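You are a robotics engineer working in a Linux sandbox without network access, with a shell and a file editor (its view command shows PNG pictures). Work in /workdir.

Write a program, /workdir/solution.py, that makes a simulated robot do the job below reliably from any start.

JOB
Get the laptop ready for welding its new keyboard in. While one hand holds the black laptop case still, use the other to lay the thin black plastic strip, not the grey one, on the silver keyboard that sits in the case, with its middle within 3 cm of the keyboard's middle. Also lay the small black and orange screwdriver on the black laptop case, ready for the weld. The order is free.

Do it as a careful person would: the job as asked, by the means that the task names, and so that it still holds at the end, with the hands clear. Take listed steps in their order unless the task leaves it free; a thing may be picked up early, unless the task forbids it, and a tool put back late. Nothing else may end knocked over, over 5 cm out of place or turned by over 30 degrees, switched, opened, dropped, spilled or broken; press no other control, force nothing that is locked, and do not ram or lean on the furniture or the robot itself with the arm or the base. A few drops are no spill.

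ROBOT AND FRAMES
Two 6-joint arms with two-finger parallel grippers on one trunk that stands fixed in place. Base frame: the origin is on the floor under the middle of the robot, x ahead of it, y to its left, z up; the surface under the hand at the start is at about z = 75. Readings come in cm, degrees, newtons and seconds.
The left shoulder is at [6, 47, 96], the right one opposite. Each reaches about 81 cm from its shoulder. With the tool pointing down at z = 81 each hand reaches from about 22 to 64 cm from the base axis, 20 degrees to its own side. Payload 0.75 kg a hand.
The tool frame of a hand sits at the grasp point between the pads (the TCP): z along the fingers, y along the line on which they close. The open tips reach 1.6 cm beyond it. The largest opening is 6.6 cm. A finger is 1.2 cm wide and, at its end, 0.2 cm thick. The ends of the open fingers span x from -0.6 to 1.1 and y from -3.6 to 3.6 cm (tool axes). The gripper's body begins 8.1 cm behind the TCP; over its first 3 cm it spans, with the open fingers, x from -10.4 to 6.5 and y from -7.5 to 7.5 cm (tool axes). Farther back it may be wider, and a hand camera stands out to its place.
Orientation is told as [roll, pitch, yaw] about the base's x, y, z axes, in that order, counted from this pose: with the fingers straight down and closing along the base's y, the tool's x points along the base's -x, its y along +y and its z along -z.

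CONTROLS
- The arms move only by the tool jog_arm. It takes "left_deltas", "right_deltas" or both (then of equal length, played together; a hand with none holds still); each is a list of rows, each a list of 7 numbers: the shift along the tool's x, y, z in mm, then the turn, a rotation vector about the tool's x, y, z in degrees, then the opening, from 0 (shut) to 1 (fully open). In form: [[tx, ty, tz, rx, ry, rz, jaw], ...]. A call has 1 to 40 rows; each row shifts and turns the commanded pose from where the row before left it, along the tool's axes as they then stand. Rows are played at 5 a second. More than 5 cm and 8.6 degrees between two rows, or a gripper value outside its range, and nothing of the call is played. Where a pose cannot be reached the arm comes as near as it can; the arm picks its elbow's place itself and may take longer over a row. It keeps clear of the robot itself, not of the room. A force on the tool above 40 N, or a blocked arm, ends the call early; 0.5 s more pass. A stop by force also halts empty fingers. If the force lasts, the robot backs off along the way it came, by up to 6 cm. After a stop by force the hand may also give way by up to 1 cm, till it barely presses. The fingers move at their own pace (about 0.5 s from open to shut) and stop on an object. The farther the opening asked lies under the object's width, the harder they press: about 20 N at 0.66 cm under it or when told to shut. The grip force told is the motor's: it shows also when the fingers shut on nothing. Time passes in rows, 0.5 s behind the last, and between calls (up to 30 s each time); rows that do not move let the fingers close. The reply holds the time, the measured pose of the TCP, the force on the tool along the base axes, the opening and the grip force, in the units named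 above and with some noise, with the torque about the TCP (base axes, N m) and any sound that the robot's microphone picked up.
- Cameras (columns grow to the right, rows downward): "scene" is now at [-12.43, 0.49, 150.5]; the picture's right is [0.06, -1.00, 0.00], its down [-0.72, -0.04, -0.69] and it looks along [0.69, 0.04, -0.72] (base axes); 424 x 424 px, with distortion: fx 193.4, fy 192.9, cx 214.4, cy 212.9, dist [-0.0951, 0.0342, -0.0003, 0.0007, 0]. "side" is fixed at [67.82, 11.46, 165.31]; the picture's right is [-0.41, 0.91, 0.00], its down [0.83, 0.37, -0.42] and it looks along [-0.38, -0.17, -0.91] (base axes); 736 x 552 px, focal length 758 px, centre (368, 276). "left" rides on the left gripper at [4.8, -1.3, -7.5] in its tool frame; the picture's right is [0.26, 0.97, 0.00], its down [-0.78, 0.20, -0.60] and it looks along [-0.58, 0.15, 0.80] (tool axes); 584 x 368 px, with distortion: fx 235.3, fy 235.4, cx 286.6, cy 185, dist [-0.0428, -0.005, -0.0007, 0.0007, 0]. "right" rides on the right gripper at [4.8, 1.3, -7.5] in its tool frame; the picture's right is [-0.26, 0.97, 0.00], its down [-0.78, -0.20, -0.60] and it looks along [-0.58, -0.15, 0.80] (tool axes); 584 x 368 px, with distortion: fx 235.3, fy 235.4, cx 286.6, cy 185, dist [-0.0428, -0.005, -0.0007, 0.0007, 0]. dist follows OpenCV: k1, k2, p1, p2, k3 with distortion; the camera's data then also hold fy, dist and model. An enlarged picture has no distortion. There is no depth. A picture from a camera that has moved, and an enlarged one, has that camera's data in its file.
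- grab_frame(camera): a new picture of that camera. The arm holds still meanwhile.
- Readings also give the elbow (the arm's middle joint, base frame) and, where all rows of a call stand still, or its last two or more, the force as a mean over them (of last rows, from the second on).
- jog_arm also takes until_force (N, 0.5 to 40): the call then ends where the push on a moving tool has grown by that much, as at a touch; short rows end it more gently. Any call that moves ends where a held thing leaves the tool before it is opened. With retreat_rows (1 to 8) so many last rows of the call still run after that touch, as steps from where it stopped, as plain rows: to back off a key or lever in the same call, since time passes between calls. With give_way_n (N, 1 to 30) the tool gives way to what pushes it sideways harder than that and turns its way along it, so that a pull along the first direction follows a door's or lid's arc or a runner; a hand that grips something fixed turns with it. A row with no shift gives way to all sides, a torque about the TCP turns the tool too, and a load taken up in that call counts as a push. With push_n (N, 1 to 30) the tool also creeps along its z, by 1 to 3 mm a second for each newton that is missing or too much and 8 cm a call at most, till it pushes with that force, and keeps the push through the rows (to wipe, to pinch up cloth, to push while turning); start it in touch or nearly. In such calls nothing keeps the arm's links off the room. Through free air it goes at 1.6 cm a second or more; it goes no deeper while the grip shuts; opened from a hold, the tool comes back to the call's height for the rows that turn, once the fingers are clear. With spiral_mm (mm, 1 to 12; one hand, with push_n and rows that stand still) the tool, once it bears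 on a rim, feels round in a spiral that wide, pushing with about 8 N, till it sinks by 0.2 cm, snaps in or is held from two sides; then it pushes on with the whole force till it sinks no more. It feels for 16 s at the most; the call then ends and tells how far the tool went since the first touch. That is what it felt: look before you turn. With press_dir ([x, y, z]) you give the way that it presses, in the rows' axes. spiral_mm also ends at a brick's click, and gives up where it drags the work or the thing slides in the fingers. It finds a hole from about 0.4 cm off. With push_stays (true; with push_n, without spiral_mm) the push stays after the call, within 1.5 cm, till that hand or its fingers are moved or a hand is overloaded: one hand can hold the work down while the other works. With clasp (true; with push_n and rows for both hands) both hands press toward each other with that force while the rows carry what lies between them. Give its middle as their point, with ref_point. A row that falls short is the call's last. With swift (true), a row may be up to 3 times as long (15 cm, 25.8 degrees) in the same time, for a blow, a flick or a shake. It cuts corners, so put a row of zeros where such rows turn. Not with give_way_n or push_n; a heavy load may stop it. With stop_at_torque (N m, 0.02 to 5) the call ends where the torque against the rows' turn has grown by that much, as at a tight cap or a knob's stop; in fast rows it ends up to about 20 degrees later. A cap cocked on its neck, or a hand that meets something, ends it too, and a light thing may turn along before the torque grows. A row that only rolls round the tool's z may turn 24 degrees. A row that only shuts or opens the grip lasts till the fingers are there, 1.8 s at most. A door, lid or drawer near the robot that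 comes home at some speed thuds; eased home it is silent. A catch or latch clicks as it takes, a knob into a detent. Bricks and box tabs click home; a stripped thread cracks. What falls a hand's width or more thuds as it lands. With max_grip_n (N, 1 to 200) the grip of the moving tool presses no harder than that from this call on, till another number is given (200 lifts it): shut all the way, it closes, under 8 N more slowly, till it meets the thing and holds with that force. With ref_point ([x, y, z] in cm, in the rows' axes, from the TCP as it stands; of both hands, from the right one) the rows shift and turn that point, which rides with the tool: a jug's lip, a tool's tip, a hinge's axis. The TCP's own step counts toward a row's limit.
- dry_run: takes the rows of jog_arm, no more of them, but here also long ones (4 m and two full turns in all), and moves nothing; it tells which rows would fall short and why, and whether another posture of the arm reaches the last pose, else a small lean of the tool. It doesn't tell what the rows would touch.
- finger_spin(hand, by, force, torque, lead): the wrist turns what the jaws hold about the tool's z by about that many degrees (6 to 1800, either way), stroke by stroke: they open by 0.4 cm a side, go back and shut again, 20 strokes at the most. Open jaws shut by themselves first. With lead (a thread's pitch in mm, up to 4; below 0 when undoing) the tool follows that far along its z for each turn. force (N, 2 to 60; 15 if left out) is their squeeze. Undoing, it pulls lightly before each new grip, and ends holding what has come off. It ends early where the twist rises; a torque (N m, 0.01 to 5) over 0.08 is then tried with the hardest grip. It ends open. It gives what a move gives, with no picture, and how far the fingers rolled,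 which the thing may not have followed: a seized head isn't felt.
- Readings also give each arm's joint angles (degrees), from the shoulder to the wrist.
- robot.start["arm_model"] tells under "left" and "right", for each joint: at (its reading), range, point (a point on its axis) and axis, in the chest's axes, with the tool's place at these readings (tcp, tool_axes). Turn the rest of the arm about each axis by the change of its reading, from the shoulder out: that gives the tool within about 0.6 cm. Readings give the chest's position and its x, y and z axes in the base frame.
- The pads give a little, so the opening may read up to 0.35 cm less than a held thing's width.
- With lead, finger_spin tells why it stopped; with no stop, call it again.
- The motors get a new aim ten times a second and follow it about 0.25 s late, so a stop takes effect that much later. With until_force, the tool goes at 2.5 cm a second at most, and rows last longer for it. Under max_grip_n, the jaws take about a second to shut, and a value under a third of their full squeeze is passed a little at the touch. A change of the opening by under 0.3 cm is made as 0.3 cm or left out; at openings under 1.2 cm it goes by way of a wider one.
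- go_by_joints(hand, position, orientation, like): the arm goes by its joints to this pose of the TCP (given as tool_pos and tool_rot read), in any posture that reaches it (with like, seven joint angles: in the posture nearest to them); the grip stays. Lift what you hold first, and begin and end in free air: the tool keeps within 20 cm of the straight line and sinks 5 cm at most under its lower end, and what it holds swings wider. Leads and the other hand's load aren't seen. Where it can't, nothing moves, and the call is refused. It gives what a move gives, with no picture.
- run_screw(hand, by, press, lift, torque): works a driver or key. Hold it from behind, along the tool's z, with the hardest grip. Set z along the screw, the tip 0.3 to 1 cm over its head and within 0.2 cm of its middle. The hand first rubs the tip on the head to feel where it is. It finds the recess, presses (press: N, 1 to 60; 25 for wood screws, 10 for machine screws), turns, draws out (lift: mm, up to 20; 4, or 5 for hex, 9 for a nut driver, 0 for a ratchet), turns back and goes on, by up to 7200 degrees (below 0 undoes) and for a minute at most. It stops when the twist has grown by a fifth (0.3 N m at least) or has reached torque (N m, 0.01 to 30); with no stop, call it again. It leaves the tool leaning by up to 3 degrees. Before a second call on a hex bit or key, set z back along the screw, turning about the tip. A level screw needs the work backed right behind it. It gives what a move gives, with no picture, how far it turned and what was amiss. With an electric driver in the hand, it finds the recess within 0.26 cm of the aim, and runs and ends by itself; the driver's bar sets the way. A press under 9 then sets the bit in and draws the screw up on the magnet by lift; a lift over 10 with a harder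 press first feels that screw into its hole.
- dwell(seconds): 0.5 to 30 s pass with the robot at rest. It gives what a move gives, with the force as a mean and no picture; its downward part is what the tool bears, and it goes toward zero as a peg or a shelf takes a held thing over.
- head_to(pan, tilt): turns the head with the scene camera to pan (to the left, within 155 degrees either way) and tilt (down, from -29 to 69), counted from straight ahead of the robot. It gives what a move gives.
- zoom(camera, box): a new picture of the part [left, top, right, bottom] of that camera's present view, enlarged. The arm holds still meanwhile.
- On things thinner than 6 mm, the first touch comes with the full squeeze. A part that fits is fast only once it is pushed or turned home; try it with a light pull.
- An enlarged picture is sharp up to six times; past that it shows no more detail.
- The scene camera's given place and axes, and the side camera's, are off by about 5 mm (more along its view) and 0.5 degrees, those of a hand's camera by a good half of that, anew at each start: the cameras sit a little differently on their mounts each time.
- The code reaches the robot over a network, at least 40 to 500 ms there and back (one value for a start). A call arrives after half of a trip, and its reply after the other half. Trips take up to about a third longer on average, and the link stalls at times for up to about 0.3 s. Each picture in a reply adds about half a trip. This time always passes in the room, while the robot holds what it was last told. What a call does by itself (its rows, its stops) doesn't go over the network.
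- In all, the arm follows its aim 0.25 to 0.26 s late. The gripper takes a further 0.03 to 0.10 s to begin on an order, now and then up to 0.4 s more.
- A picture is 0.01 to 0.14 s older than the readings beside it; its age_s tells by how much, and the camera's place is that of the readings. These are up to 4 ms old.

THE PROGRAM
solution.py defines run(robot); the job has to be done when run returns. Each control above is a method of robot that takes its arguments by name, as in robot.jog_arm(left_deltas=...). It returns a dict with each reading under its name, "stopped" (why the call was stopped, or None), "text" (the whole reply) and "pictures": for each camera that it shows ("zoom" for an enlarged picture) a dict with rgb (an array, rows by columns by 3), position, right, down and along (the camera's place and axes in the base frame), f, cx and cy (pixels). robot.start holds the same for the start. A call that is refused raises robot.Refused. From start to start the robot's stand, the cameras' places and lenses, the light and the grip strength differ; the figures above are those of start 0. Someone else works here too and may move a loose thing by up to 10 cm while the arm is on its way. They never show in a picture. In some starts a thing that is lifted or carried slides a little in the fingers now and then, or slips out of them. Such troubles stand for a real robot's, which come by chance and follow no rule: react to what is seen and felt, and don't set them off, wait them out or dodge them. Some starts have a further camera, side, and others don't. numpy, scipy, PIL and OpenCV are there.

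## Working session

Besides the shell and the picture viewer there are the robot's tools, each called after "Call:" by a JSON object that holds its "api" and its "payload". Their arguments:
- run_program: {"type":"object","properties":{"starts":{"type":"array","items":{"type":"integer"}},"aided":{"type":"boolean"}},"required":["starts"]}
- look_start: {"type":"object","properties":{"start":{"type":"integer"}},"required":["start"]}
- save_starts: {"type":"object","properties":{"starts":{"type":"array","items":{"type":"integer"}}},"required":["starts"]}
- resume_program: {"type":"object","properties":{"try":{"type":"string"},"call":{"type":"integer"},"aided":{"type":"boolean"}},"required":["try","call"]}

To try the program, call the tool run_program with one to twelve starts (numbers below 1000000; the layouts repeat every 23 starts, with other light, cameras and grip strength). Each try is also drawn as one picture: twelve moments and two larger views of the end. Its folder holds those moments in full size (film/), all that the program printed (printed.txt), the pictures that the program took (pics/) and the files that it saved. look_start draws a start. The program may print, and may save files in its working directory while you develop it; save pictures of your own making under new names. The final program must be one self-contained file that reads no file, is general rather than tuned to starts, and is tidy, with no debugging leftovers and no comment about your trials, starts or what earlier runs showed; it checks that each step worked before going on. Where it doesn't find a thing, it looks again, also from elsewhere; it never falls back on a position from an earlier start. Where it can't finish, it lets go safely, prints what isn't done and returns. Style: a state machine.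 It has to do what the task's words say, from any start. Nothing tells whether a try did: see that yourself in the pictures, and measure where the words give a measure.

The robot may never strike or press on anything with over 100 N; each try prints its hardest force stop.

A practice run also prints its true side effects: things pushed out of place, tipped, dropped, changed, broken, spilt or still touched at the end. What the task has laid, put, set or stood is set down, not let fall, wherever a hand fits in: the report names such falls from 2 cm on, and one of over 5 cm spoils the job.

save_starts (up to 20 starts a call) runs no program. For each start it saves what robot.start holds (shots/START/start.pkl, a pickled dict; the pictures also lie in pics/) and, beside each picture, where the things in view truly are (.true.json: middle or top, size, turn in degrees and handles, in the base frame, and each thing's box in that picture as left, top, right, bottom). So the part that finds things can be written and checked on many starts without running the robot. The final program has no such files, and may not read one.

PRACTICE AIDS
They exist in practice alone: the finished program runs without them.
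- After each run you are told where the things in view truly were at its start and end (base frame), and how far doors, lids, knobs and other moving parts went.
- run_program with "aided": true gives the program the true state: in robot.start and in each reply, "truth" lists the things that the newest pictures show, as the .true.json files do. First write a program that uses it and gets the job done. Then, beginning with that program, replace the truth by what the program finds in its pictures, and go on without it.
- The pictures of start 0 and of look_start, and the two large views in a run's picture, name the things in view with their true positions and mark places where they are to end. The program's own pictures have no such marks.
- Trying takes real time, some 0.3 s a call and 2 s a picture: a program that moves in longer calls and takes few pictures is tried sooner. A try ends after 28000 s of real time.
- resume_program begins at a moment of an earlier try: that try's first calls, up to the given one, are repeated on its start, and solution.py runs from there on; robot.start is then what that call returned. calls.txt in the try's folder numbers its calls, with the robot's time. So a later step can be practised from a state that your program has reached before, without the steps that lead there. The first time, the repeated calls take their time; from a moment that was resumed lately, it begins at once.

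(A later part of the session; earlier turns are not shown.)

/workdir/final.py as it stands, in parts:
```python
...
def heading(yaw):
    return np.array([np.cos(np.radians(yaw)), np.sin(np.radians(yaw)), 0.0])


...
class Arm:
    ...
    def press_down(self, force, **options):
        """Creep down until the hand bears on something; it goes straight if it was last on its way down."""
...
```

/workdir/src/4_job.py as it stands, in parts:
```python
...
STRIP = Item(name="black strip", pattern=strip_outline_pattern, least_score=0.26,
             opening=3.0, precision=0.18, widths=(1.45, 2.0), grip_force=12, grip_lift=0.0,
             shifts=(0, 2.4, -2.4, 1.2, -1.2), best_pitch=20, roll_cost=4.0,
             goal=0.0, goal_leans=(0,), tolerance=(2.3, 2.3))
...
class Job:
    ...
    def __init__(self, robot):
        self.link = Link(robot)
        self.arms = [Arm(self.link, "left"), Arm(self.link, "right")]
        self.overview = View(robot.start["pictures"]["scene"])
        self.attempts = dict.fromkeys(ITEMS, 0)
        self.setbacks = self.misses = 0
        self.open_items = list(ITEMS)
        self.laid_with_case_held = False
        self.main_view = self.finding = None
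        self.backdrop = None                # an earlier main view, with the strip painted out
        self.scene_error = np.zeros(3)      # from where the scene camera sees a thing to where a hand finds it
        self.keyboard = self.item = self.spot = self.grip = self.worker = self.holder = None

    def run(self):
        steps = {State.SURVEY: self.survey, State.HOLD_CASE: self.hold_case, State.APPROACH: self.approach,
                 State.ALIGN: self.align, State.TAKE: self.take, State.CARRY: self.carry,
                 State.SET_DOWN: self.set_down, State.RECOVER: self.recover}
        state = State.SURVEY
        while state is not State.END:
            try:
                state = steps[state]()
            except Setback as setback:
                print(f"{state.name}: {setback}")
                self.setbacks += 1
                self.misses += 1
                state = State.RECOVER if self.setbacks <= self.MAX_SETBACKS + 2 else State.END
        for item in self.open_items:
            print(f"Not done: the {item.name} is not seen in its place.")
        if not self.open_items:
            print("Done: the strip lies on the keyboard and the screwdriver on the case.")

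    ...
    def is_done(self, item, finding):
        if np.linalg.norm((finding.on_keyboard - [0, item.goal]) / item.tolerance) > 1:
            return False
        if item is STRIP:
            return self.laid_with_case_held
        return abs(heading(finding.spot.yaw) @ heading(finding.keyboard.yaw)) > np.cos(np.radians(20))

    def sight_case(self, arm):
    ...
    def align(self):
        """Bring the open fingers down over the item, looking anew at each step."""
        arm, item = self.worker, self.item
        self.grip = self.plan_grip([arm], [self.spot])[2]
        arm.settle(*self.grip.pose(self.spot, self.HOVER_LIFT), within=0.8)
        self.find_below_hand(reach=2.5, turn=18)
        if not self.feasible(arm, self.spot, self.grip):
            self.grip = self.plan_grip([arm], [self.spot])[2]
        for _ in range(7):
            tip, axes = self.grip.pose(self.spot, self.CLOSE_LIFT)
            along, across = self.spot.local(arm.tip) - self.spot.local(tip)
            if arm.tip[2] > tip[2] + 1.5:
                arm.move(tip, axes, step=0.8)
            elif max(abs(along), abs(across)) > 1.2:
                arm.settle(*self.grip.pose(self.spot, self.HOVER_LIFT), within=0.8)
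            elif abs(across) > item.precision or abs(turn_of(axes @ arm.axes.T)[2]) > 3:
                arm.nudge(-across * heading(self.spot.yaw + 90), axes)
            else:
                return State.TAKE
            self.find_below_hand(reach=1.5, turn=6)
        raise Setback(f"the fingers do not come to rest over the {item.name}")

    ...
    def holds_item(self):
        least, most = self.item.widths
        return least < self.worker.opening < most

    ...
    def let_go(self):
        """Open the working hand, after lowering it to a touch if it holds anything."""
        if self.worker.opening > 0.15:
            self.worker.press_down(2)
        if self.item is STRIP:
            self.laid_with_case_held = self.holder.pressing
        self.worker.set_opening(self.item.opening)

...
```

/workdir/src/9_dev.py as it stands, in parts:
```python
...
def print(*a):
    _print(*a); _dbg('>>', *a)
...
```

```bash
cd /workdir && cat src/2_vision.py && cat src/3_arm.py && cat build.sh
```

```text
# ---------------------------------------------------------------- vision

class View:
    """A picture, freed of distortion, with its camera."""

    def __init__(self, picture):
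        self.place = np.array(picture["position"], float)
        axes = np.column_stack([picture["right"], picture["down"], picture["along"]])
        self.axes = Rotation.from_matrix(axes).as_matrix()
        self.lens = np.array([[picture["f"], 0, picture["cx"]],
                              [0, picture.get("fy", picture["f"]), picture["cy"]], [0, 0, 1.0]])
        self.rgb = np.ascontiguousarray(picture["rgb"])
        if np.any(picture.get("dist", 0)):
            self.rgb = cv2.undistort(self.rgb, self.lens, np.array(picture["dist"], float))

    def pixel(self, point):
        image = self.lens @ self.axes.T @ (point - self.place)
        return image[:2] / image[2]

    def rays(self, pixels):
        rays = np.column_stack([pixels, np.ones(len(pixels))]) @ np.linalg.inv(self.lens).T @ self.axes.T
        return rays / np.linalg.norm(rays, axis=1, keepdims=True)

    def turn_about(self, turn, pivot):
        self.place = pivot + turn @ (self.place - pivot)
        self.axes = turn @ self.axes

    def showing(self, rgb):
        view = copy(self)
        view.rgb = rgb
        return view

    def painted(self, spot, length, width, shade):
        """This view with a level rectangle painted over."""
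        corners = [self.pixel(spot.point(along * length / 2, across * width / 2))
                   for along, across in ((-1, -1), (1, -1), (1, 1), (-1, 1))]
        return self.showing(cv2.fillConvexPoly(self.rgb.copy(), np.rint(corners).astype(np.int32), (shade,) * 3))

    def dark_changes(self, backdrop):
        """Black on white: what is dark here and unlike an earlier view, shifts of a pixel aside."""
        now, before = (cv2.GaussianBlur(np.log(view.rgb.max(axis=2).astype(np.float32) + 12), (0, 0), 0.6)
                       for view in (self, backdrop))
        now -= np.median(now - before)
        change = np.maximum(cv2.erode(before, None) - now, now - cv2.dilate(before, None))
        darkness = np.clip((np.percentile(now, 85) - now - 0.25) / 0.3, 0, 1)
        evidence = darkness * np.tanh(np.maximum(change, 0) / 0.08)
        return self.showing(np.dstack([267 * np.exp(-evidence) - 12] * 3))


class Patch:
    """A square piece of a plane, cut from a view and seen head-on; its columns run along."""

    def __init__(self, view, origin, along, across, half, step):
        self.step, self.half = step, int(round(half / step))
        corner = origin - self.half * step * (along + across)
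        to_picture = view.lens @ view.axes.T @ np.column_stack([along * step, across * step, corner - view.place])
        rgb = cv2.warpPerspective(view.rgb, to_picture, (2 * self.half + 1,) * 2, borderValue=(128,) * 3,
                                  flags=cv2.INTER_LINEAR | cv2.WARP_INVERSE_MAP)
        self.red, self.green, self.blue = cv2.split(np.log(rgb.astype(np.float32) + 12))
        self.light = np.maximum(np.maximum(self.red, self.green), self.blue)
        self.white = np.minimum(np.minimum(self.red, self.green), self.blue)

    def shifted(self, layer, along, across):
        shift = np.array([[1, 0, along / self.step], [0, 1, across / self.step]])
        return cv2.warpAffine(layer, shift, layer.shape, borderMode=cv2.BORDER_REPLICATE,
                              flags=cv2.INTER_LINEAR | cv2.WARP_INVERSE_MAP)

    def mean(self, layer, along, across, length, width):
        """For each pixel, the layer's mean over a box that lies at this offset from the pixel."""
        box = tuple(2 * int(size / self.step / 2) + 1 for size in (length, width))
        return self.shifted(cv2.blur(layer, box), along, across)

    def steps(self, along, across, length=0.0, width=0.0):
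        """How much the colour changes between a box at this offset and one at the opposite offset."""
        return np.maximum(*(np.abs(self.mean(layer, along, across, length, width)
                                   - self.mean(layer, -along, -across, length, width))
                            for layer in (self.red, self.blue)))

    def peak(self, scores, reach):
        """The highest score within reach of the middle, and its offset along and across."""
        offsets = (np.arange(len(scores)) - self.half) * self.step
        scores = np.where(np.hypot(*np.meshgrid(offsets, offsets)) <= reach, scores, -np.inf)
        row, column = np.unravel_index(np.argmax(scores), scores.shape)
        return float(scores[row, column]), offsets[column], offsets[row]


def match(view, pattern, size, centre, reach, yaws, step):
    """The best place for a level pattern of about this size within reach of a point."""
    spots = []
    for yaw in yaws:
        patch = Patch(view, centre, heading(yaw), heading(yaw + 90), reach + size / 2, step)
        score, along, across = patch.peak(pattern(patch), reach)
        spots.append(Spot(Spot(centre, yaw).point(along, across), float(yaw), score))
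    return max(spots, key=lambda spot: spot.score)


def search(view, pattern, size, centre, reach, yaws, step):
    """A coarse match, then a fine one round it."""
    rough = match(view, pattern, size, centre, reach, yaws, step)
    fine_yaws = rough.yaw + (yaws[1] - yaws[0]) * np.linspace(-1, 1, 9)
    return match(view, pattern, size, rough.centre, 4 * step, fine_yaws, step / 2)


def keyboard_pattern(patch):
    """A silver rectangle in a black frame, with the palm rest on the pattern's left."""
    length, width = KEYBOARD_SIZE[0], KEYBOARD_SIZE[1] - KEYBOARD_COVERED
    middle = KEYBOARD_COVERED / 2
    rim = 0
    for side in (-1, 1):
        rim += patch.mean(patch.white, 0, middle + side * (width / 2 - 0.6), length, 1.2)
        rim -= patch.mean(patch.light, 0, middle + side * (width / 2 + 0.6), length, 1.2)
        rim += patch.mean(patch.white, side * (length / 2 - 0.6), middle, 1.2, width)
        rim -= patch.mean(patch.light, side * (length / 2 + 0.6), middle, 1.2, width)
    palm_rest = patch.mean(2 * patch.light - patch.white, 0, middle + width / 2 + 3.5, length, 6.0)
    return 0.8 * rim / 4 + 0.2 * (patch.mean(patch.white, 0, middle, length, width) - palm_rest)


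def black_strip_pattern(patch):
    """A strip that is evenly darker than its surroundings, at its sides and at both ends."""
    length, width = STRIP_SIZE
    thirds = (-length / 3, 0, length / 3)
    inside = np.max([patch.mean(patch.light, at, 0, length / 3 - 0.5, width - 0.6) for at in thirds], axis=0)
    around = [patch.mean(patch.light, at, side * (width / 2 + 0.35), length / 3, 0.3)
              for at in thirds for side in (-1, 1)]
    around += [patch.mean(patch.light, side * (length / 2 + 0.5), 0, 0.5, width) for side in (-1, 1)]
    contrast = np.minimum(np.array(around) - inside, 0.8)
    too_light = np.maximum(inside - np.percentile(patch.light[::4, ::4], 85) + 0.8, 0)
    return 0.6 * contrast.min(axis=0) + 0.4 * contrast.mean(axis=0) - 2 * too_light


def dark_bar_pattern(patch):
    """A bar of the strip's size that is dark in whole or in part, and goes on to neither side nor end."""
    length, width = STRIP_SIZE
    sides = [patch.mean(patch.light, 0, side * (width / 2 + 0.8), length, 0.8) for side in (-1, 1)]
    ends = [patch.mean(patch.light, side * (length / 2 + 1.2), 0, 1.4, width) for side in (-1, 1)]
    return np.min(sides + ends, axis=0) - patch.mean(patch.light, 0, 0, length, width)


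def strip_outline_pattern(patch):
    """The outline of a smooth, colourless strip; from close by, glare may make it any shade."""
    length, width = STRIP_SIZE
    side_edges = np.tanh(patch.steps(0, 0.1, length=1.2) / 0.1)
    end_edges = np.tanh(patch.steps(0.12, 0, width=0.8) / 0.1)
    sides = [patch.mean(side_edges, 0, side * width / 2, length - 1.2, 0.1) for side in (-1, 1)]
    ends = [patch.mean(end_edges, side * length / 2, 0, 0.4, width - 0.8) for side in (-1, 1)]
    flaws = np.max([patch.steps(0, 0.1), patch.steps(0.15, 0), np.maximum(patch.blue - patch.red - 0.3, 0)], axis=0)
    inside = patch.mean(np.tanh(flaws / 0.3) + 0.3 * side_edges, 0, 0, length - 1.0, width - 0.6)
    return 0.35 * np.minimum(*sides) + 0.175 * sum(sides) + 0.15 * sum(ends) - inside


def handle_pattern(patch):
    """A black handle with an orange ring at either end."""
    length, width = HANDLE_SIZE
    orange = np.clip(patch.red - patch.green - 0.25, 0, 0.6) / 0.6
    rings = [patch.mean(orange, side * length / 2, 0, 1.2, 1.6) for side in (-1, 1)]
    beyond = sum(patch.mean(orange, side * (length / 2 + 1.8), 0, 1.2, width) for side in (-1, 1))
    darkness = np.percentile(patch.light[::4, ::4], 85) - patch.mean(patch.white, 0, 0, length - 2.0, width - 0.6)
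    return (np.sqrt(np.maximum(rings[0] * rings[1], 0)) - beyond) * np.clip(darkness, 0, 1.5)


def case_shift(reference, view, keyboard, reach):
    """How far the case appears shifted in a view against a reference view, and how well the two agree."""
    def edge_directions(source, half):
        patch = Patch(source, keyboard.centre, heading(keyboard.yaw), heading(keyboard.yaw + 90), half, 0.1)
        fields = []
        for layer in (patch.red, patch.blue):
            slopes = np.array(np.gradient(cv2.GaussianBlur(layer, (0, 0), 2.0)))
            fields += list(slopes / np.sqrt((slopes ** 2).sum(axis=0) + 0.03 ** 2))
        return np.dstack(fields).astype(np.float32)

    half = KEYBOARD_SIZE[0] / 2 + 2.5
    case = edge_directions(reference, half)[int((half - KEYBOARD_SIZE[1] / 2 - 2.5) / 0.1):]
    surroundings = edge_directions(view, half + reach)
    surroundings = surroundings[-len(case) - 2 * round(reach / 0.1):]
    _, score, _, (column, row) = cv2.minMaxLoc(cv2.matchTemplate(surroundings, case, cv2.TM_CCORR_NORMED))
    return keyboard.point(0.1 * column - reach, 0.1 * row - reach) - keyboard.centre, score


def orientation_error(view, keyboard, spread):
    """The turn that makes the straight edges in view run level, along or across the keyboard.

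    The joints' readings miss a hand's true orientation by several degrees; the edges of the
    keyboard, the case and the mat round it show by how much.  Spread is how large the turn is
    expected to be; what the edges leave open is taken as no turn.
    """
    shades = (255 * (view.rgb[..., 2] / 255) ** 0.6).astype(np.uint8)
    segments = cv2.createLineSegmentDetector(cv2.LSD_REFINE_STD).detect(shades)[0]
    if segments is None:
        return np.eye(3)
    segments = segments.reshape(-1, 4)
    starts, ends = view.rays(segments[:, :2]), view.rays(segments[:, 2:])
    middles, spans = starts + ends, starts - ends
    lengths = np.linalg.norm(segments[:, :2] - segments[:, 2:], axis=1)
    on_table = view.place + middles * (WORK_Z - view.place[2]) / np.minimum(middles[:, 2:], -0.01)
    usable = (lengths > 15) & (np.abs(keyboard.local(on_table)).max(axis=0) < MAT_REACH)
    middles, spans, lengths = middles[usable], spans[usable], lengths[usable]
    grid = np.array([heading(keyboard.yaw), heading(keyboard.yaw + 90)])

    def misses(rotation_vector):
        """In pixels, how far each edge's ends lie off the nearer direction of the grid."""
        normals = np.cross(middles[None], (grid @ turn_by(rotation_vector))[:, None])
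        normals /= np.linalg.norm(normals, axis=2, keepdims=True)
        along, across = (normals * spans).sum(axis=2) * view.lens[0, 0] / 2
        return np.where(np.abs(along) < np.abs(across), along, across)

    def support(rotation_vector):
        fitting = np.exp(-0.5 * (misses(rotation_vector) / (0.4 + 0.008 * lengths)) ** 2)
        return lengths @ fitting * (1 - 0.01 * rotation_vector @ rotation_vector / spread ** 2)

    steps = spread * np.linspace(-2, 2, 13)
    best = max(np.stack(np.meshgrid(steps, steps, steps), axis=-1).reshape(-1, 3), key=support)
    for scale in (0.6, 0.4, 0.3):
        best = least_squares(lambda vector: np.r_[np.tanh(misses(vector) / scale), vector / spread], best).x
    return turn_by(best)


def fingertip_offset(view, tcp, axes, opening):
    """How far from their nominal place the fingertips appear, along the tool's x and y.

    Each tip shows as a dark wedge: a straight inner edge and a front edge that slopes back.
    Gives None where the tips do not stand out.
    """
    patch = Patch(view, tcp + TIP_LENGTH * axes[:, 2], axes[:, 0], axes[:, 1], opening / 2 + 3.0, 0.025)

    def step_up(along, across, out_along, out_across, length, width):
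        outside = patch.mean(patch.light, along + out_along, across + out_across, length, width)
        inside = patch.mean(patch.light, along - out_along, across - out_across, length, width)
        return np.tanh(outside - inside)

    fits = []
    for gap in opening * np.linspace(0.94, 1.06, 5):
        scores = 0
        for side in (-1, 1):
            scores += step_up(0, side * gap / 2, 0, -side * 0.06, TIP_WIDTH - 0.2, 0.08) / 4
            for out in (0.3, 0.6, 0.9, 1.2):
                scores += step_up(TIP_WIDTH / 2 - 0.42 * out, side * (gap / 2 + out), 0.12, 0, 0.12, 0.2) / 16
        fits.append(patch.peak(scores, 1.1))
    score, along, across = max(fits)
    return np.array([along, across, 0.0]) if score > 0.35 else None


# ---------------------------------------------------------------- the robot

class Link:
    """The robot's controls, with the newest readings kept at hand."""

    def __init__(self, robot):
        self.robot = robot
        self.readings = robot.start

    def act(self, control, **arguments):
        try:
            self.readings = getattr(self.robot, control)(**arguments)
        except self.robot.Refused as refusal:
            raise Setback(f"{control} was refused: {refusal}")
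        if self.readings["stopped"]:
            raise Setback(f"{control} was stopped: {self.readings['stopped']}")

    def look(self, camera, box=None):
        """The camera's whole view, or this box of it enlarged."""
        if box:
            return View(self.robot.zoom(camera=camera, box=box)["pictures"]["zoom"])
        return View(self.robot.grab_frame(camera=camera)["pictures"][camera])


class Kinematics:
    """One arm's chain of six joints, from the model that the robot gives."""

    def __init__(self, start, side):
        model = start["arm_model"][side]
        chest_axes, chest = np.array(start["chest axes"]).T, np.array(start["chest position"])
        self.real = [index for index, axis in enumerate(model["axis"]) if np.any(axis)]
        self.home = np.array(model["at"])[self.real]
        self.ranges = np.array(model["range"])[self.real]
        self.points = np.array(model["point"])[self.real] @ chest_axes.T + chest
        axes = np.array(model["axis"])[self.real] @ chest_axes.T
        self.axes = axes / np.linalg.norm(axes, axis=1, keepdims=True)
        self.tcp = chest_axes @ model["tcp"] + chest
        self.tool = Rotation.from_matrix(chest_axes @ np.array(model["tool_axes"]).T).as_matrix()
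        self.shoulder, elbow, wrist = self.points[[1, 2, 4]]
        self.span = np.linalg.norm(elbow - self.shoulder) + np.linalg.norm(wrist - elbow)
        self.hand_length = np.linalg.norm(self.tcp - wrist)

    def forward(self, joints):
        """The TCP, the tool's axes and the Jacobian."""
        turn, shift, points, axes = np.eye(3), np.zeros(3), [], []
        for point, axis, angle in zip(self.points, self.axes, joints - self.home):
            points.append(turn @ point + shift)
            axes.append(turn @ axis)
            turn = turn @ cv2.Rodrigues(axis * np.radians(angle))[0]
            shift = points[-1] - turn @ point
        tcp, axes = turn @ self.tcp + shift, np.array(axes)
        return tcp, turn @ self.tool, np.vstack([np.radians(np.cross(axes, tcp - np.array(points)).T), axes.T])

    def inverse(self, tcp, axes, joints):
        """The joint angles for a pose, close to the given ones; None where there are none."""
        for _ in range(30):
            at, at_axes, jacobian = self.forward(joints)
            miss = np.r_[tcp - at, turn_of(axes @ at_axes.T)]
            if np.abs(miss).max() < 0.002:
                in_range = np.all((joints > self.ranges[:, 0] + 2) & (joints < self.ranges[:, 1] - 2))
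                return joints if in_range else None
            change = np.linalg.solve(jacobian.T @ jacobian + 1e-5 * np.eye(6), jacobian.T @ miss)
            joints = joints + change * min(1.0, 15 / np.abs(change).max())
        return None

    def line(self, joints, tcp, axes, step):
        """The joint angles along a straight line to a pose; None where it cannot be followed."""
        first, first_axes, _ = self.forward(joints)
        turn = turn_of(axes @ first_axes.T)
        count = int(max(np.linalg.norm(tcp - first) / step, np.linalg.norm(turn) / 6)) + 1
        path = [joints]
        for part in np.linspace(0, 1, count + 1)[1:]:
            joints = self.inverse(first + part * (tcp - first), turn_by(part * turn) @ first_axes, joints)
            if joints is None or np.abs(joints - path[-1]).max() > 35:
                return None
            path.append(joints)
        return path

    def stretch(self, tcp, axes):
        """How much of the arm's span a pose takes."""
        return np.linalg.norm(tcp - self.hand_length * axes[:, 2] - self.shoulder) / self.span


class Arm:
    """One arm, steered by the point between its fingertips and by the tool's true axes."""

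    # How far a joint's command has to come back before friction lets the joint follow.
    SLACK = np.array([0.25, 2.3, 1.2, 0.5, 0.6, 0.4])
    MAX_STRETCH = 0.955

    def __init__(self, link, side):
        self.link, self.side = link, side
        self.outward = 1 if side == "left" else -1
        self.kinematics = Kinematics(link.readings, side)
        self.jaw = 1.0
        self.directions = np.zeros(6)       # the way each joint last went
        self.correction = np.eye(3)         # from the tool's axes as read to the true ones
        self.camera_shift = np.zeros(3)     # of the camera on its mount, in the tool's axes

    def reading(self, name):
        return np.array(self.link.readings[f"{self.side}_{name}"])

    @property
    def joints(self):
        return self.reading("joint angles")[self.kinematics.real]

    @property
    def axes(self):
        return self.correction @ tool_axes(*self.reading("tool_rot"))

    @property
    def tip(self):
        return self.reading("tool_pos") + TIP_LENGTH * self.axes[:, 2]

    @property
    def opening(self):
        return float(self.reading("grip_width"))

    @property
    def pressing(self):
        return bool(self.link.readings.get(f"{self.side}_still pressing with"))

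    def as_read(self, tip, axes):
        return tip - TIP_LENGTH * axes[:, 2], self.correction.T @ axes

    def can_follow(self, route):
        """Whether the arm gets to these poses (tip, axes) in turn, clear of the platform and not stretched out."""
        for tip, axes in route:
            outline = tip + (HAND_OUTLINE - [0, 0, TIP_LENGTH]) @ axes.T
            if np.all(outline[:, ::2] < PLATFORM_CORNER, axis=1).any():
                return False
        poses = [self.as_read(*pose) for pose in route]
        if max(self.kinematics.stretch(*pose) for pose in poses) > self.MAX_STRETCH:
            return False
        path = [self.joints]
        for pose in poses:
            path = path and self.kinematics.line(path[-1], *pose, step=4.0)
        return bool(path)

    def play(self, rows, **options):
        for first in range(0, len(rows), 40):
            self.link.act("jog_arm", **{f"{self.side}_deltas": rows[first:first + 40]}, **options)

    def still_rows(self, count):
        return [[0.0] * 6 + [self.jaw]] * count

    def rows_between(self, joints, next_joints):
        tcp, axes, _ = self.kinematics.forward(joints)
        next_tcp, next_axes, _ = self.kinematics.forward(next_joints)
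        shift, turn = next_tcp - tcp, turn_of(axes.T @ next_axes)
        count = int(max(np.linalg.norm(shift) / 4.5, np.linalg.norm(turn) / 8)) + 1
        return [[*(10 * (axes @ turn_by(turn * row / count)).T @ shift / count).tolist(),
                 *(turn / count).tolist(), self.jaw] for row in range(count)]

    def follow(self, path):
        """Play a path of joint angles, taking up the slack of each joint that turns back."""
        commands, turned_at = [path[0] + self.directions * self.SLACK / 2], path[0]
        for joints in path[1:]:
            moved = np.abs(joints - turned_at) > 0.15
            self.directions = np.where(moved, np.sign(joints - turned_at), self.directions)
            turned_at = np.where(moved, joints, turned_at)
            commands.append(joints + self.directions * self.SLACK / 2)
        self.play([row for pair in zip(commands, commands[1:]) for row in self.rows_between(*pair)])

    def move(self, tip, axes, step=2.5):
        """Go in a straight line, by step cm a row."""
        path = self.kinematics.line(self.joints, *self.as_read(tip, axes), step)
        if path is None:
            raise Setback(f"the {self.side} arm does not reach its aim")
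        self.follow(path)

    def nudge(self, shift, axes):
        """Shift the fingertips a little and turn them about the vertical, by the smooth-running wrist alone."""
        wrist = self.kinematics.forward(self.joints)[2][:, 3:]
        tip_motion = wrist[:3] + np.cross(np.radians(wrist[3:].T), TIP_LENGTH * self.axes[:, 2]).T
        change = np.linalg.lstsq(np.vstack([tip_motion[:2], wrist[5]]),
                                 np.r_[shift[:2], turn_of(axes @ self.axes.T)[2]], rcond=1e-3)[0]
        self.follow([self.joints, self.joints + np.r_[0, 0, 0, np.clip(change, -6, 6)]])

    def settle(self, tip, axes, within=0.5, step=2.5):
        """Move, and correct until the readings are within so many cm of the aim."""
        for _ in range(5):
            if np.linalg.norm(tip - self.tip) < within and angle_between(axes, self.axes) < 1 + 2 * within:
                return
            self.move(tip, axes, step)
        if np.linalg.norm(tip - self.tip) > within + 1.0:
            raise Setback(f"the {self.side} arm does not get to its aim")

    def rise_to(self, height):
        if self.tip[2] < height - 0.5:
            self.settle(np.r_[self.tip[:2], height], self.axes, within=0.8, step=1.0)

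    def ease_up(self, distance):
        """Rise by this little distance: only the shoulder turns, in small steps, until it has broken free."""
        height = self.tip[2] + distance
        step = 0.25 / self.kinematics.forward(self.joints)[2][2, 1] * np.eye(6)[1]
        for _ in range(20):
            if self.tip[2] >= height:
                return
            self.follow([self.joints, self.joints + step])
        raise Setback(f"the {self.side} hand does not rise")

    def park(self):
        self.rise_to(WORK_Z + 8.0)
        self.jaw = 1.0
        self.settle(np.array([28.0, self.outward * 33.0, WORK_Z + 19.0]), tool_axes(), within=2.5, step=3.5)

    def set_opening(self, opening, **options):
        self.jaw = opening / FULL_OPENING
        self.play(self.still_rows(3), **options)

    def press_down(self, force, **options):
        """Creep down until the hand bears on something; it goes straight if it was last on its way down."""
        down = (tool_axes(*self.reading("tool_rot")).T @ -UP).tolist()
        for _ in range(4):
            height = self.tip[2]
            self.play(self.still_rows(int(np.ceil(36 / force))), push_n=force, press_dir=down, **options)
            if height - self.tip[2] < 0.15:
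                return
        raise Setback(f"the {self.side} hand finds nothing to rest on")

    def look(self, keyboard, spread, box=None):
        """The hand camera's view, after bringing the corrections of the tool's pose up to date."""
        view = self.link.look(self.side, box)
        tcp, axes = self.reading("tool_pos"), tool_axes(*self.reading("tool_rot"))
        view.place += axes @ self.camera_shift
        view.turn_about(self.correction, tcp)
        turn = orientation_error(view, keyboard, spread)
        view.turn_about(turn, tcp)
        self.correction = turn @ self.correction
        return view

    def calibrate_camera(self, view):
        """Shift the camera on its mount so that the fingertips appear where they are."""
        offset = fingertip_offset(view, self.reading("tool_pos"), self.axes, self.opening)
        if offset is not None:
            self.camera_shift -= offset


#!/bin/bash
cd /workdir
cat src/1_head.py src/2_vision.py src/3_arm.py src/4_job.py > final.py
if [ "$1" = final ]; then cp final.py solution.py; else cat final.py src/9_dev.py $2 > solution.py; fi
python -c "import solution"
```

```bash
cd /workdir && cat ed.py && cat > /tmp/e1.py <<'EOF'
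import re
p='src/4_job.py'
s=open(p).read()
def sub(a,b):
    global s
    assert s.count(a)==1,(a,s.count(a))
    s=s.replace(a,b)
sub("""        self.laid_with_case_held = False
""","""        self.laid = set()                   # items that a hand has set down, the strip with the case held
""")
sub("""            print(f"Not done: the {item.name} is not seen in its place.")
""","""            print(f"Not done: the {item.name} is not known to be laid in its place.")
""")
sub("""        if np.linalg.norm((finding.on_keyboard - [0, item.goal]) / item.tolerance) > 1:
            return False
        if item is STRIP:
            return self.laid_with_case_held
        return abs(heading(finding.spot.yaw) @ heading(finding.keyboard.yaw)) > np.cos(np.radians(20))
""","""        \"\"\"Whether the item was set down, not let fall, and is seen in its place, the screwdriver lengthwise.\"\"\"
        in_place = np.linalg.norm((finding.on_keyboard - [0, item.goal]) / item.tolerance) <= 1
        lengthwise = abs(heading(finding.spot.yaw) @ heading(finding.keyboard.yaw)) > np.cos(np.radians(20))
        return item in self.laid and in_place and (lengthwise or item is STRIP)
""")
sub("""        arm, item = self.worker, self.item
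        arm.press_down(2)
""","""        arm, item = self.worker, self.item
        self.laid.discard(item)
        arm.press_down(2)
""")
sub("""        if self.item is STRIP:
            self.laid_with_case_held = self.holder.pressing
""","""        if self.holds_item() and (self.item is not STRIP or self.holder.pressing):
            self.laid.add(self.item)
""")
open(p,'w').write(s)
EOF
python /tmp/e1.py && ./build.sh dev && cat src/9_dev.py && cat src/drop_hook.py && cat summ.py
```

```text
def sub(path, *pairs):
    s=open(path).read()
    for a,b in zip(pairs[::2],pairs[1::2]):
        assert s.count(a)==1,(s.count(a),a)
        s=s.replace(a,b)
    open(path,'w').write(s)
def between(path,a,b,new):
    s=open(path).read(); i=s.index(a); j=s.index(b,i) if b else len(s)
    open(path,'w').write(s[:i]+new+s[j:])


# ---- development wrapper
import sys as _sys, pickle as _pickle, traceback as _tb
_run = run
class _Spy:
    def __init__(s, robot):
        s._r = robot; s.start = robot.start; s.Refused = robot.Refused; s.log = []
    def __getattr__(s, name):
        f = getattr(s._r, name)
        def g(**kw):
            fr = _sys._getframe(1); names = []
            while fr and len(names) < 8:
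                names.append(fr.f_code.co_name); fr = fr.f_back
            r = f(**kw)
            s.log.append(dict(name=name, kw=kw, r=r, stack=names))
            n = len(s.log)
            if name == 'jog_arm':
                h = 'left' if 'left_deltas' in kw else 'right'
                o = {k: v for k, v in kw.items() if 'deltas' not in k and k != 'press_dir'}
                st = [x for x in names if x not in ('act', 'play', 'run', '_run')][:3]
                _dbg(f"#{n} t={r['time']} {'<'.join(st)} {h[0]} n={len(kw[h+'_deltas'])} p={r[h+'_tool_pos']} r={r[h+'_tool_rot']} F={r[h+'_ft_force']} w={r[h+'_grip_width']} {o or ''} {r['stopped'] or ''}")
            else:
                _dbg(f"#{n} {name} {kw}")
            return r
        return g
_out = None
def _dbg(*a):
    _out.write(' '.join(map(str, a)) + '\n'); _out.flush()
_search, _print = search, print
def print(*a):
    _print(*a); _dbg('>>', *a)
_rec = []
def search(view, pattern, *a):
    sp = _search(view, pattern, *a); _rec.append(('search', vars(view).copy(), pattern.__name__, a, vars(sp).copy())) if a[-1] < 0.1 else 0; _dbg(f"   {pattern.__name__} {sp.centre.round(2)} yaw={sp.yaw:.1f} s={sp.score:.2f}"); return sp
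_cs = case_shift
def case_shift(*a):
    r = _cs(*a); _rec.append(('shift', vars(a[0]).copy(), vars(a[1]).copy(), vars(a[2]).copy(), r)); _dbg(f"   case_shift {r[0].round(2)} {r[1]:.2f}"); return r
_move, _look, _plan = Arm.move, Arm.look, Job.plan_grip
def _m(self, tip, axes, step=2.5):
    _move(self, tip, axes, step); _dbg(f"      aim {tip.round(2)} miss {(self.tip-tip).round(2)} {turn_of(self.axes@axes.T).round(1)}")
def _l(self, keyboard, spread, box=None):
    v = _look(self, keyboard, spread, box); _dbg(f"   E={turn_of(self.correction).round(1)} shift={self.camera_shift.round(2)}"); return v
def _p(self, arms, spots):
    r = _plan(self, arms, spots); _dbg('   plan', r[0].side, round(r[1].yaw), r[2]); return r
Arm.move, Arm.look, Job.plan_grip = _m, _l, _p
def run(robot):
    global _out
    _out = open('out.txt', 'w'); spy = _Spy(robot)
    try:
        _run(spy)
    except Exception:
        _dbg(_tb.format_exc()); _print(_tb.format_exc()[-600:])
    _pickle.dump((robot.start, spy.log), open('log.pkl', 'wb')); _pickle.dump(_rec, open('rec.pkl', 'wb'))

# ---- dev: let the strip / screwdriver go at some point of the first carry
_carry = Job.carry
DROP = {STRIP: True, SCREWDRIVER: True}
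def _c(self):
    if DROP.get(self.item) and self.attempts[self.item] == 1:
        rng = np.random.default_rng(int(abs(self.link.robot.start['left_tool_pos'][0]) * 1000) + len(self.item.name))
        f = rng.uniform(0.1, 0.55)
        route = [(self.worker.tip, self.worker.axes)] + self.carry_route(self.spot, self.grip)
        f *= len(route) - 1; k = int(f); f -= k
        for pose in route[1:k+1]: self.worker.settle(*pose, within=0.8, step=1.5)
        (a, A), (b, B) = route[k], route[k+1]
        self.worker.move(a + f * (b - a), turn_by(f * turn_of(B @ A.T)) @ A, step=1.5)
        self.worker.set_opening(self.item.opening)
        self.worker.set_opening(0.0)
        raise Setback(f'DEV drop at {k+f:.2f}')
    return _carry(self)
Job.carry = _c
import sys,re,glob
for run in sys.argv[1:]:
  for f in sorted(glob.glob(f'runs/{run}*/out.txt')):
    print('==',f.split('/')[1]); out=[]
    for l in open(f):
        l=l.strip()
        if l.startswith('>>'):
            if 'goes for' in l: out.append('\n'+l.split()[2][0].upper()+':'+l.split()[-1][:5])
            else: out.append('['+l[3:70]+']')
        elif 'strip_outline' in l or 'dark_bar' in l or 'black_strip' in l:
            k={'s':'o','d':'d','b':'b'}[l[0]]; m=re.search(r'\[ *(\S+) +(\S+) .*yaw=(\S+) s=(\S+)',l)
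            out.append(f'{k}{m[4][1:]}'+(f'({float(m[1]):.1f},{float(m[2]):.1f},{float(m[3])%180:.0f})' if k!='o' else ''))
        elif 'handle_pat' in l: out.append('h'+l[-3:])
        elif 'case_shift' in l: out.append('c'+l[-3:])
        elif 'nudge' in l: out.append('N')
        elif l.startswith('plan'): m=re.search(r'shift=(\S+), roll=(\S+), pitch=(\S+), goal_lean=(\d+)',l); out.append(f'P({m[1]},{m[2]},{m[3]})') if not out or not out[-1].startswith('P') else 0
        elif 'set_opening<take' in l and 'max_grip' in l: out.append('W'+re.search(r' w=(\S+)',l)[1]+'@'+re.search(r'p=\[.*?, .*?, (.*?)\]',l)[1])
        elif 'Traceback' in l or 'Error' in l: out.append(l)
    print(' '.join(out))
```

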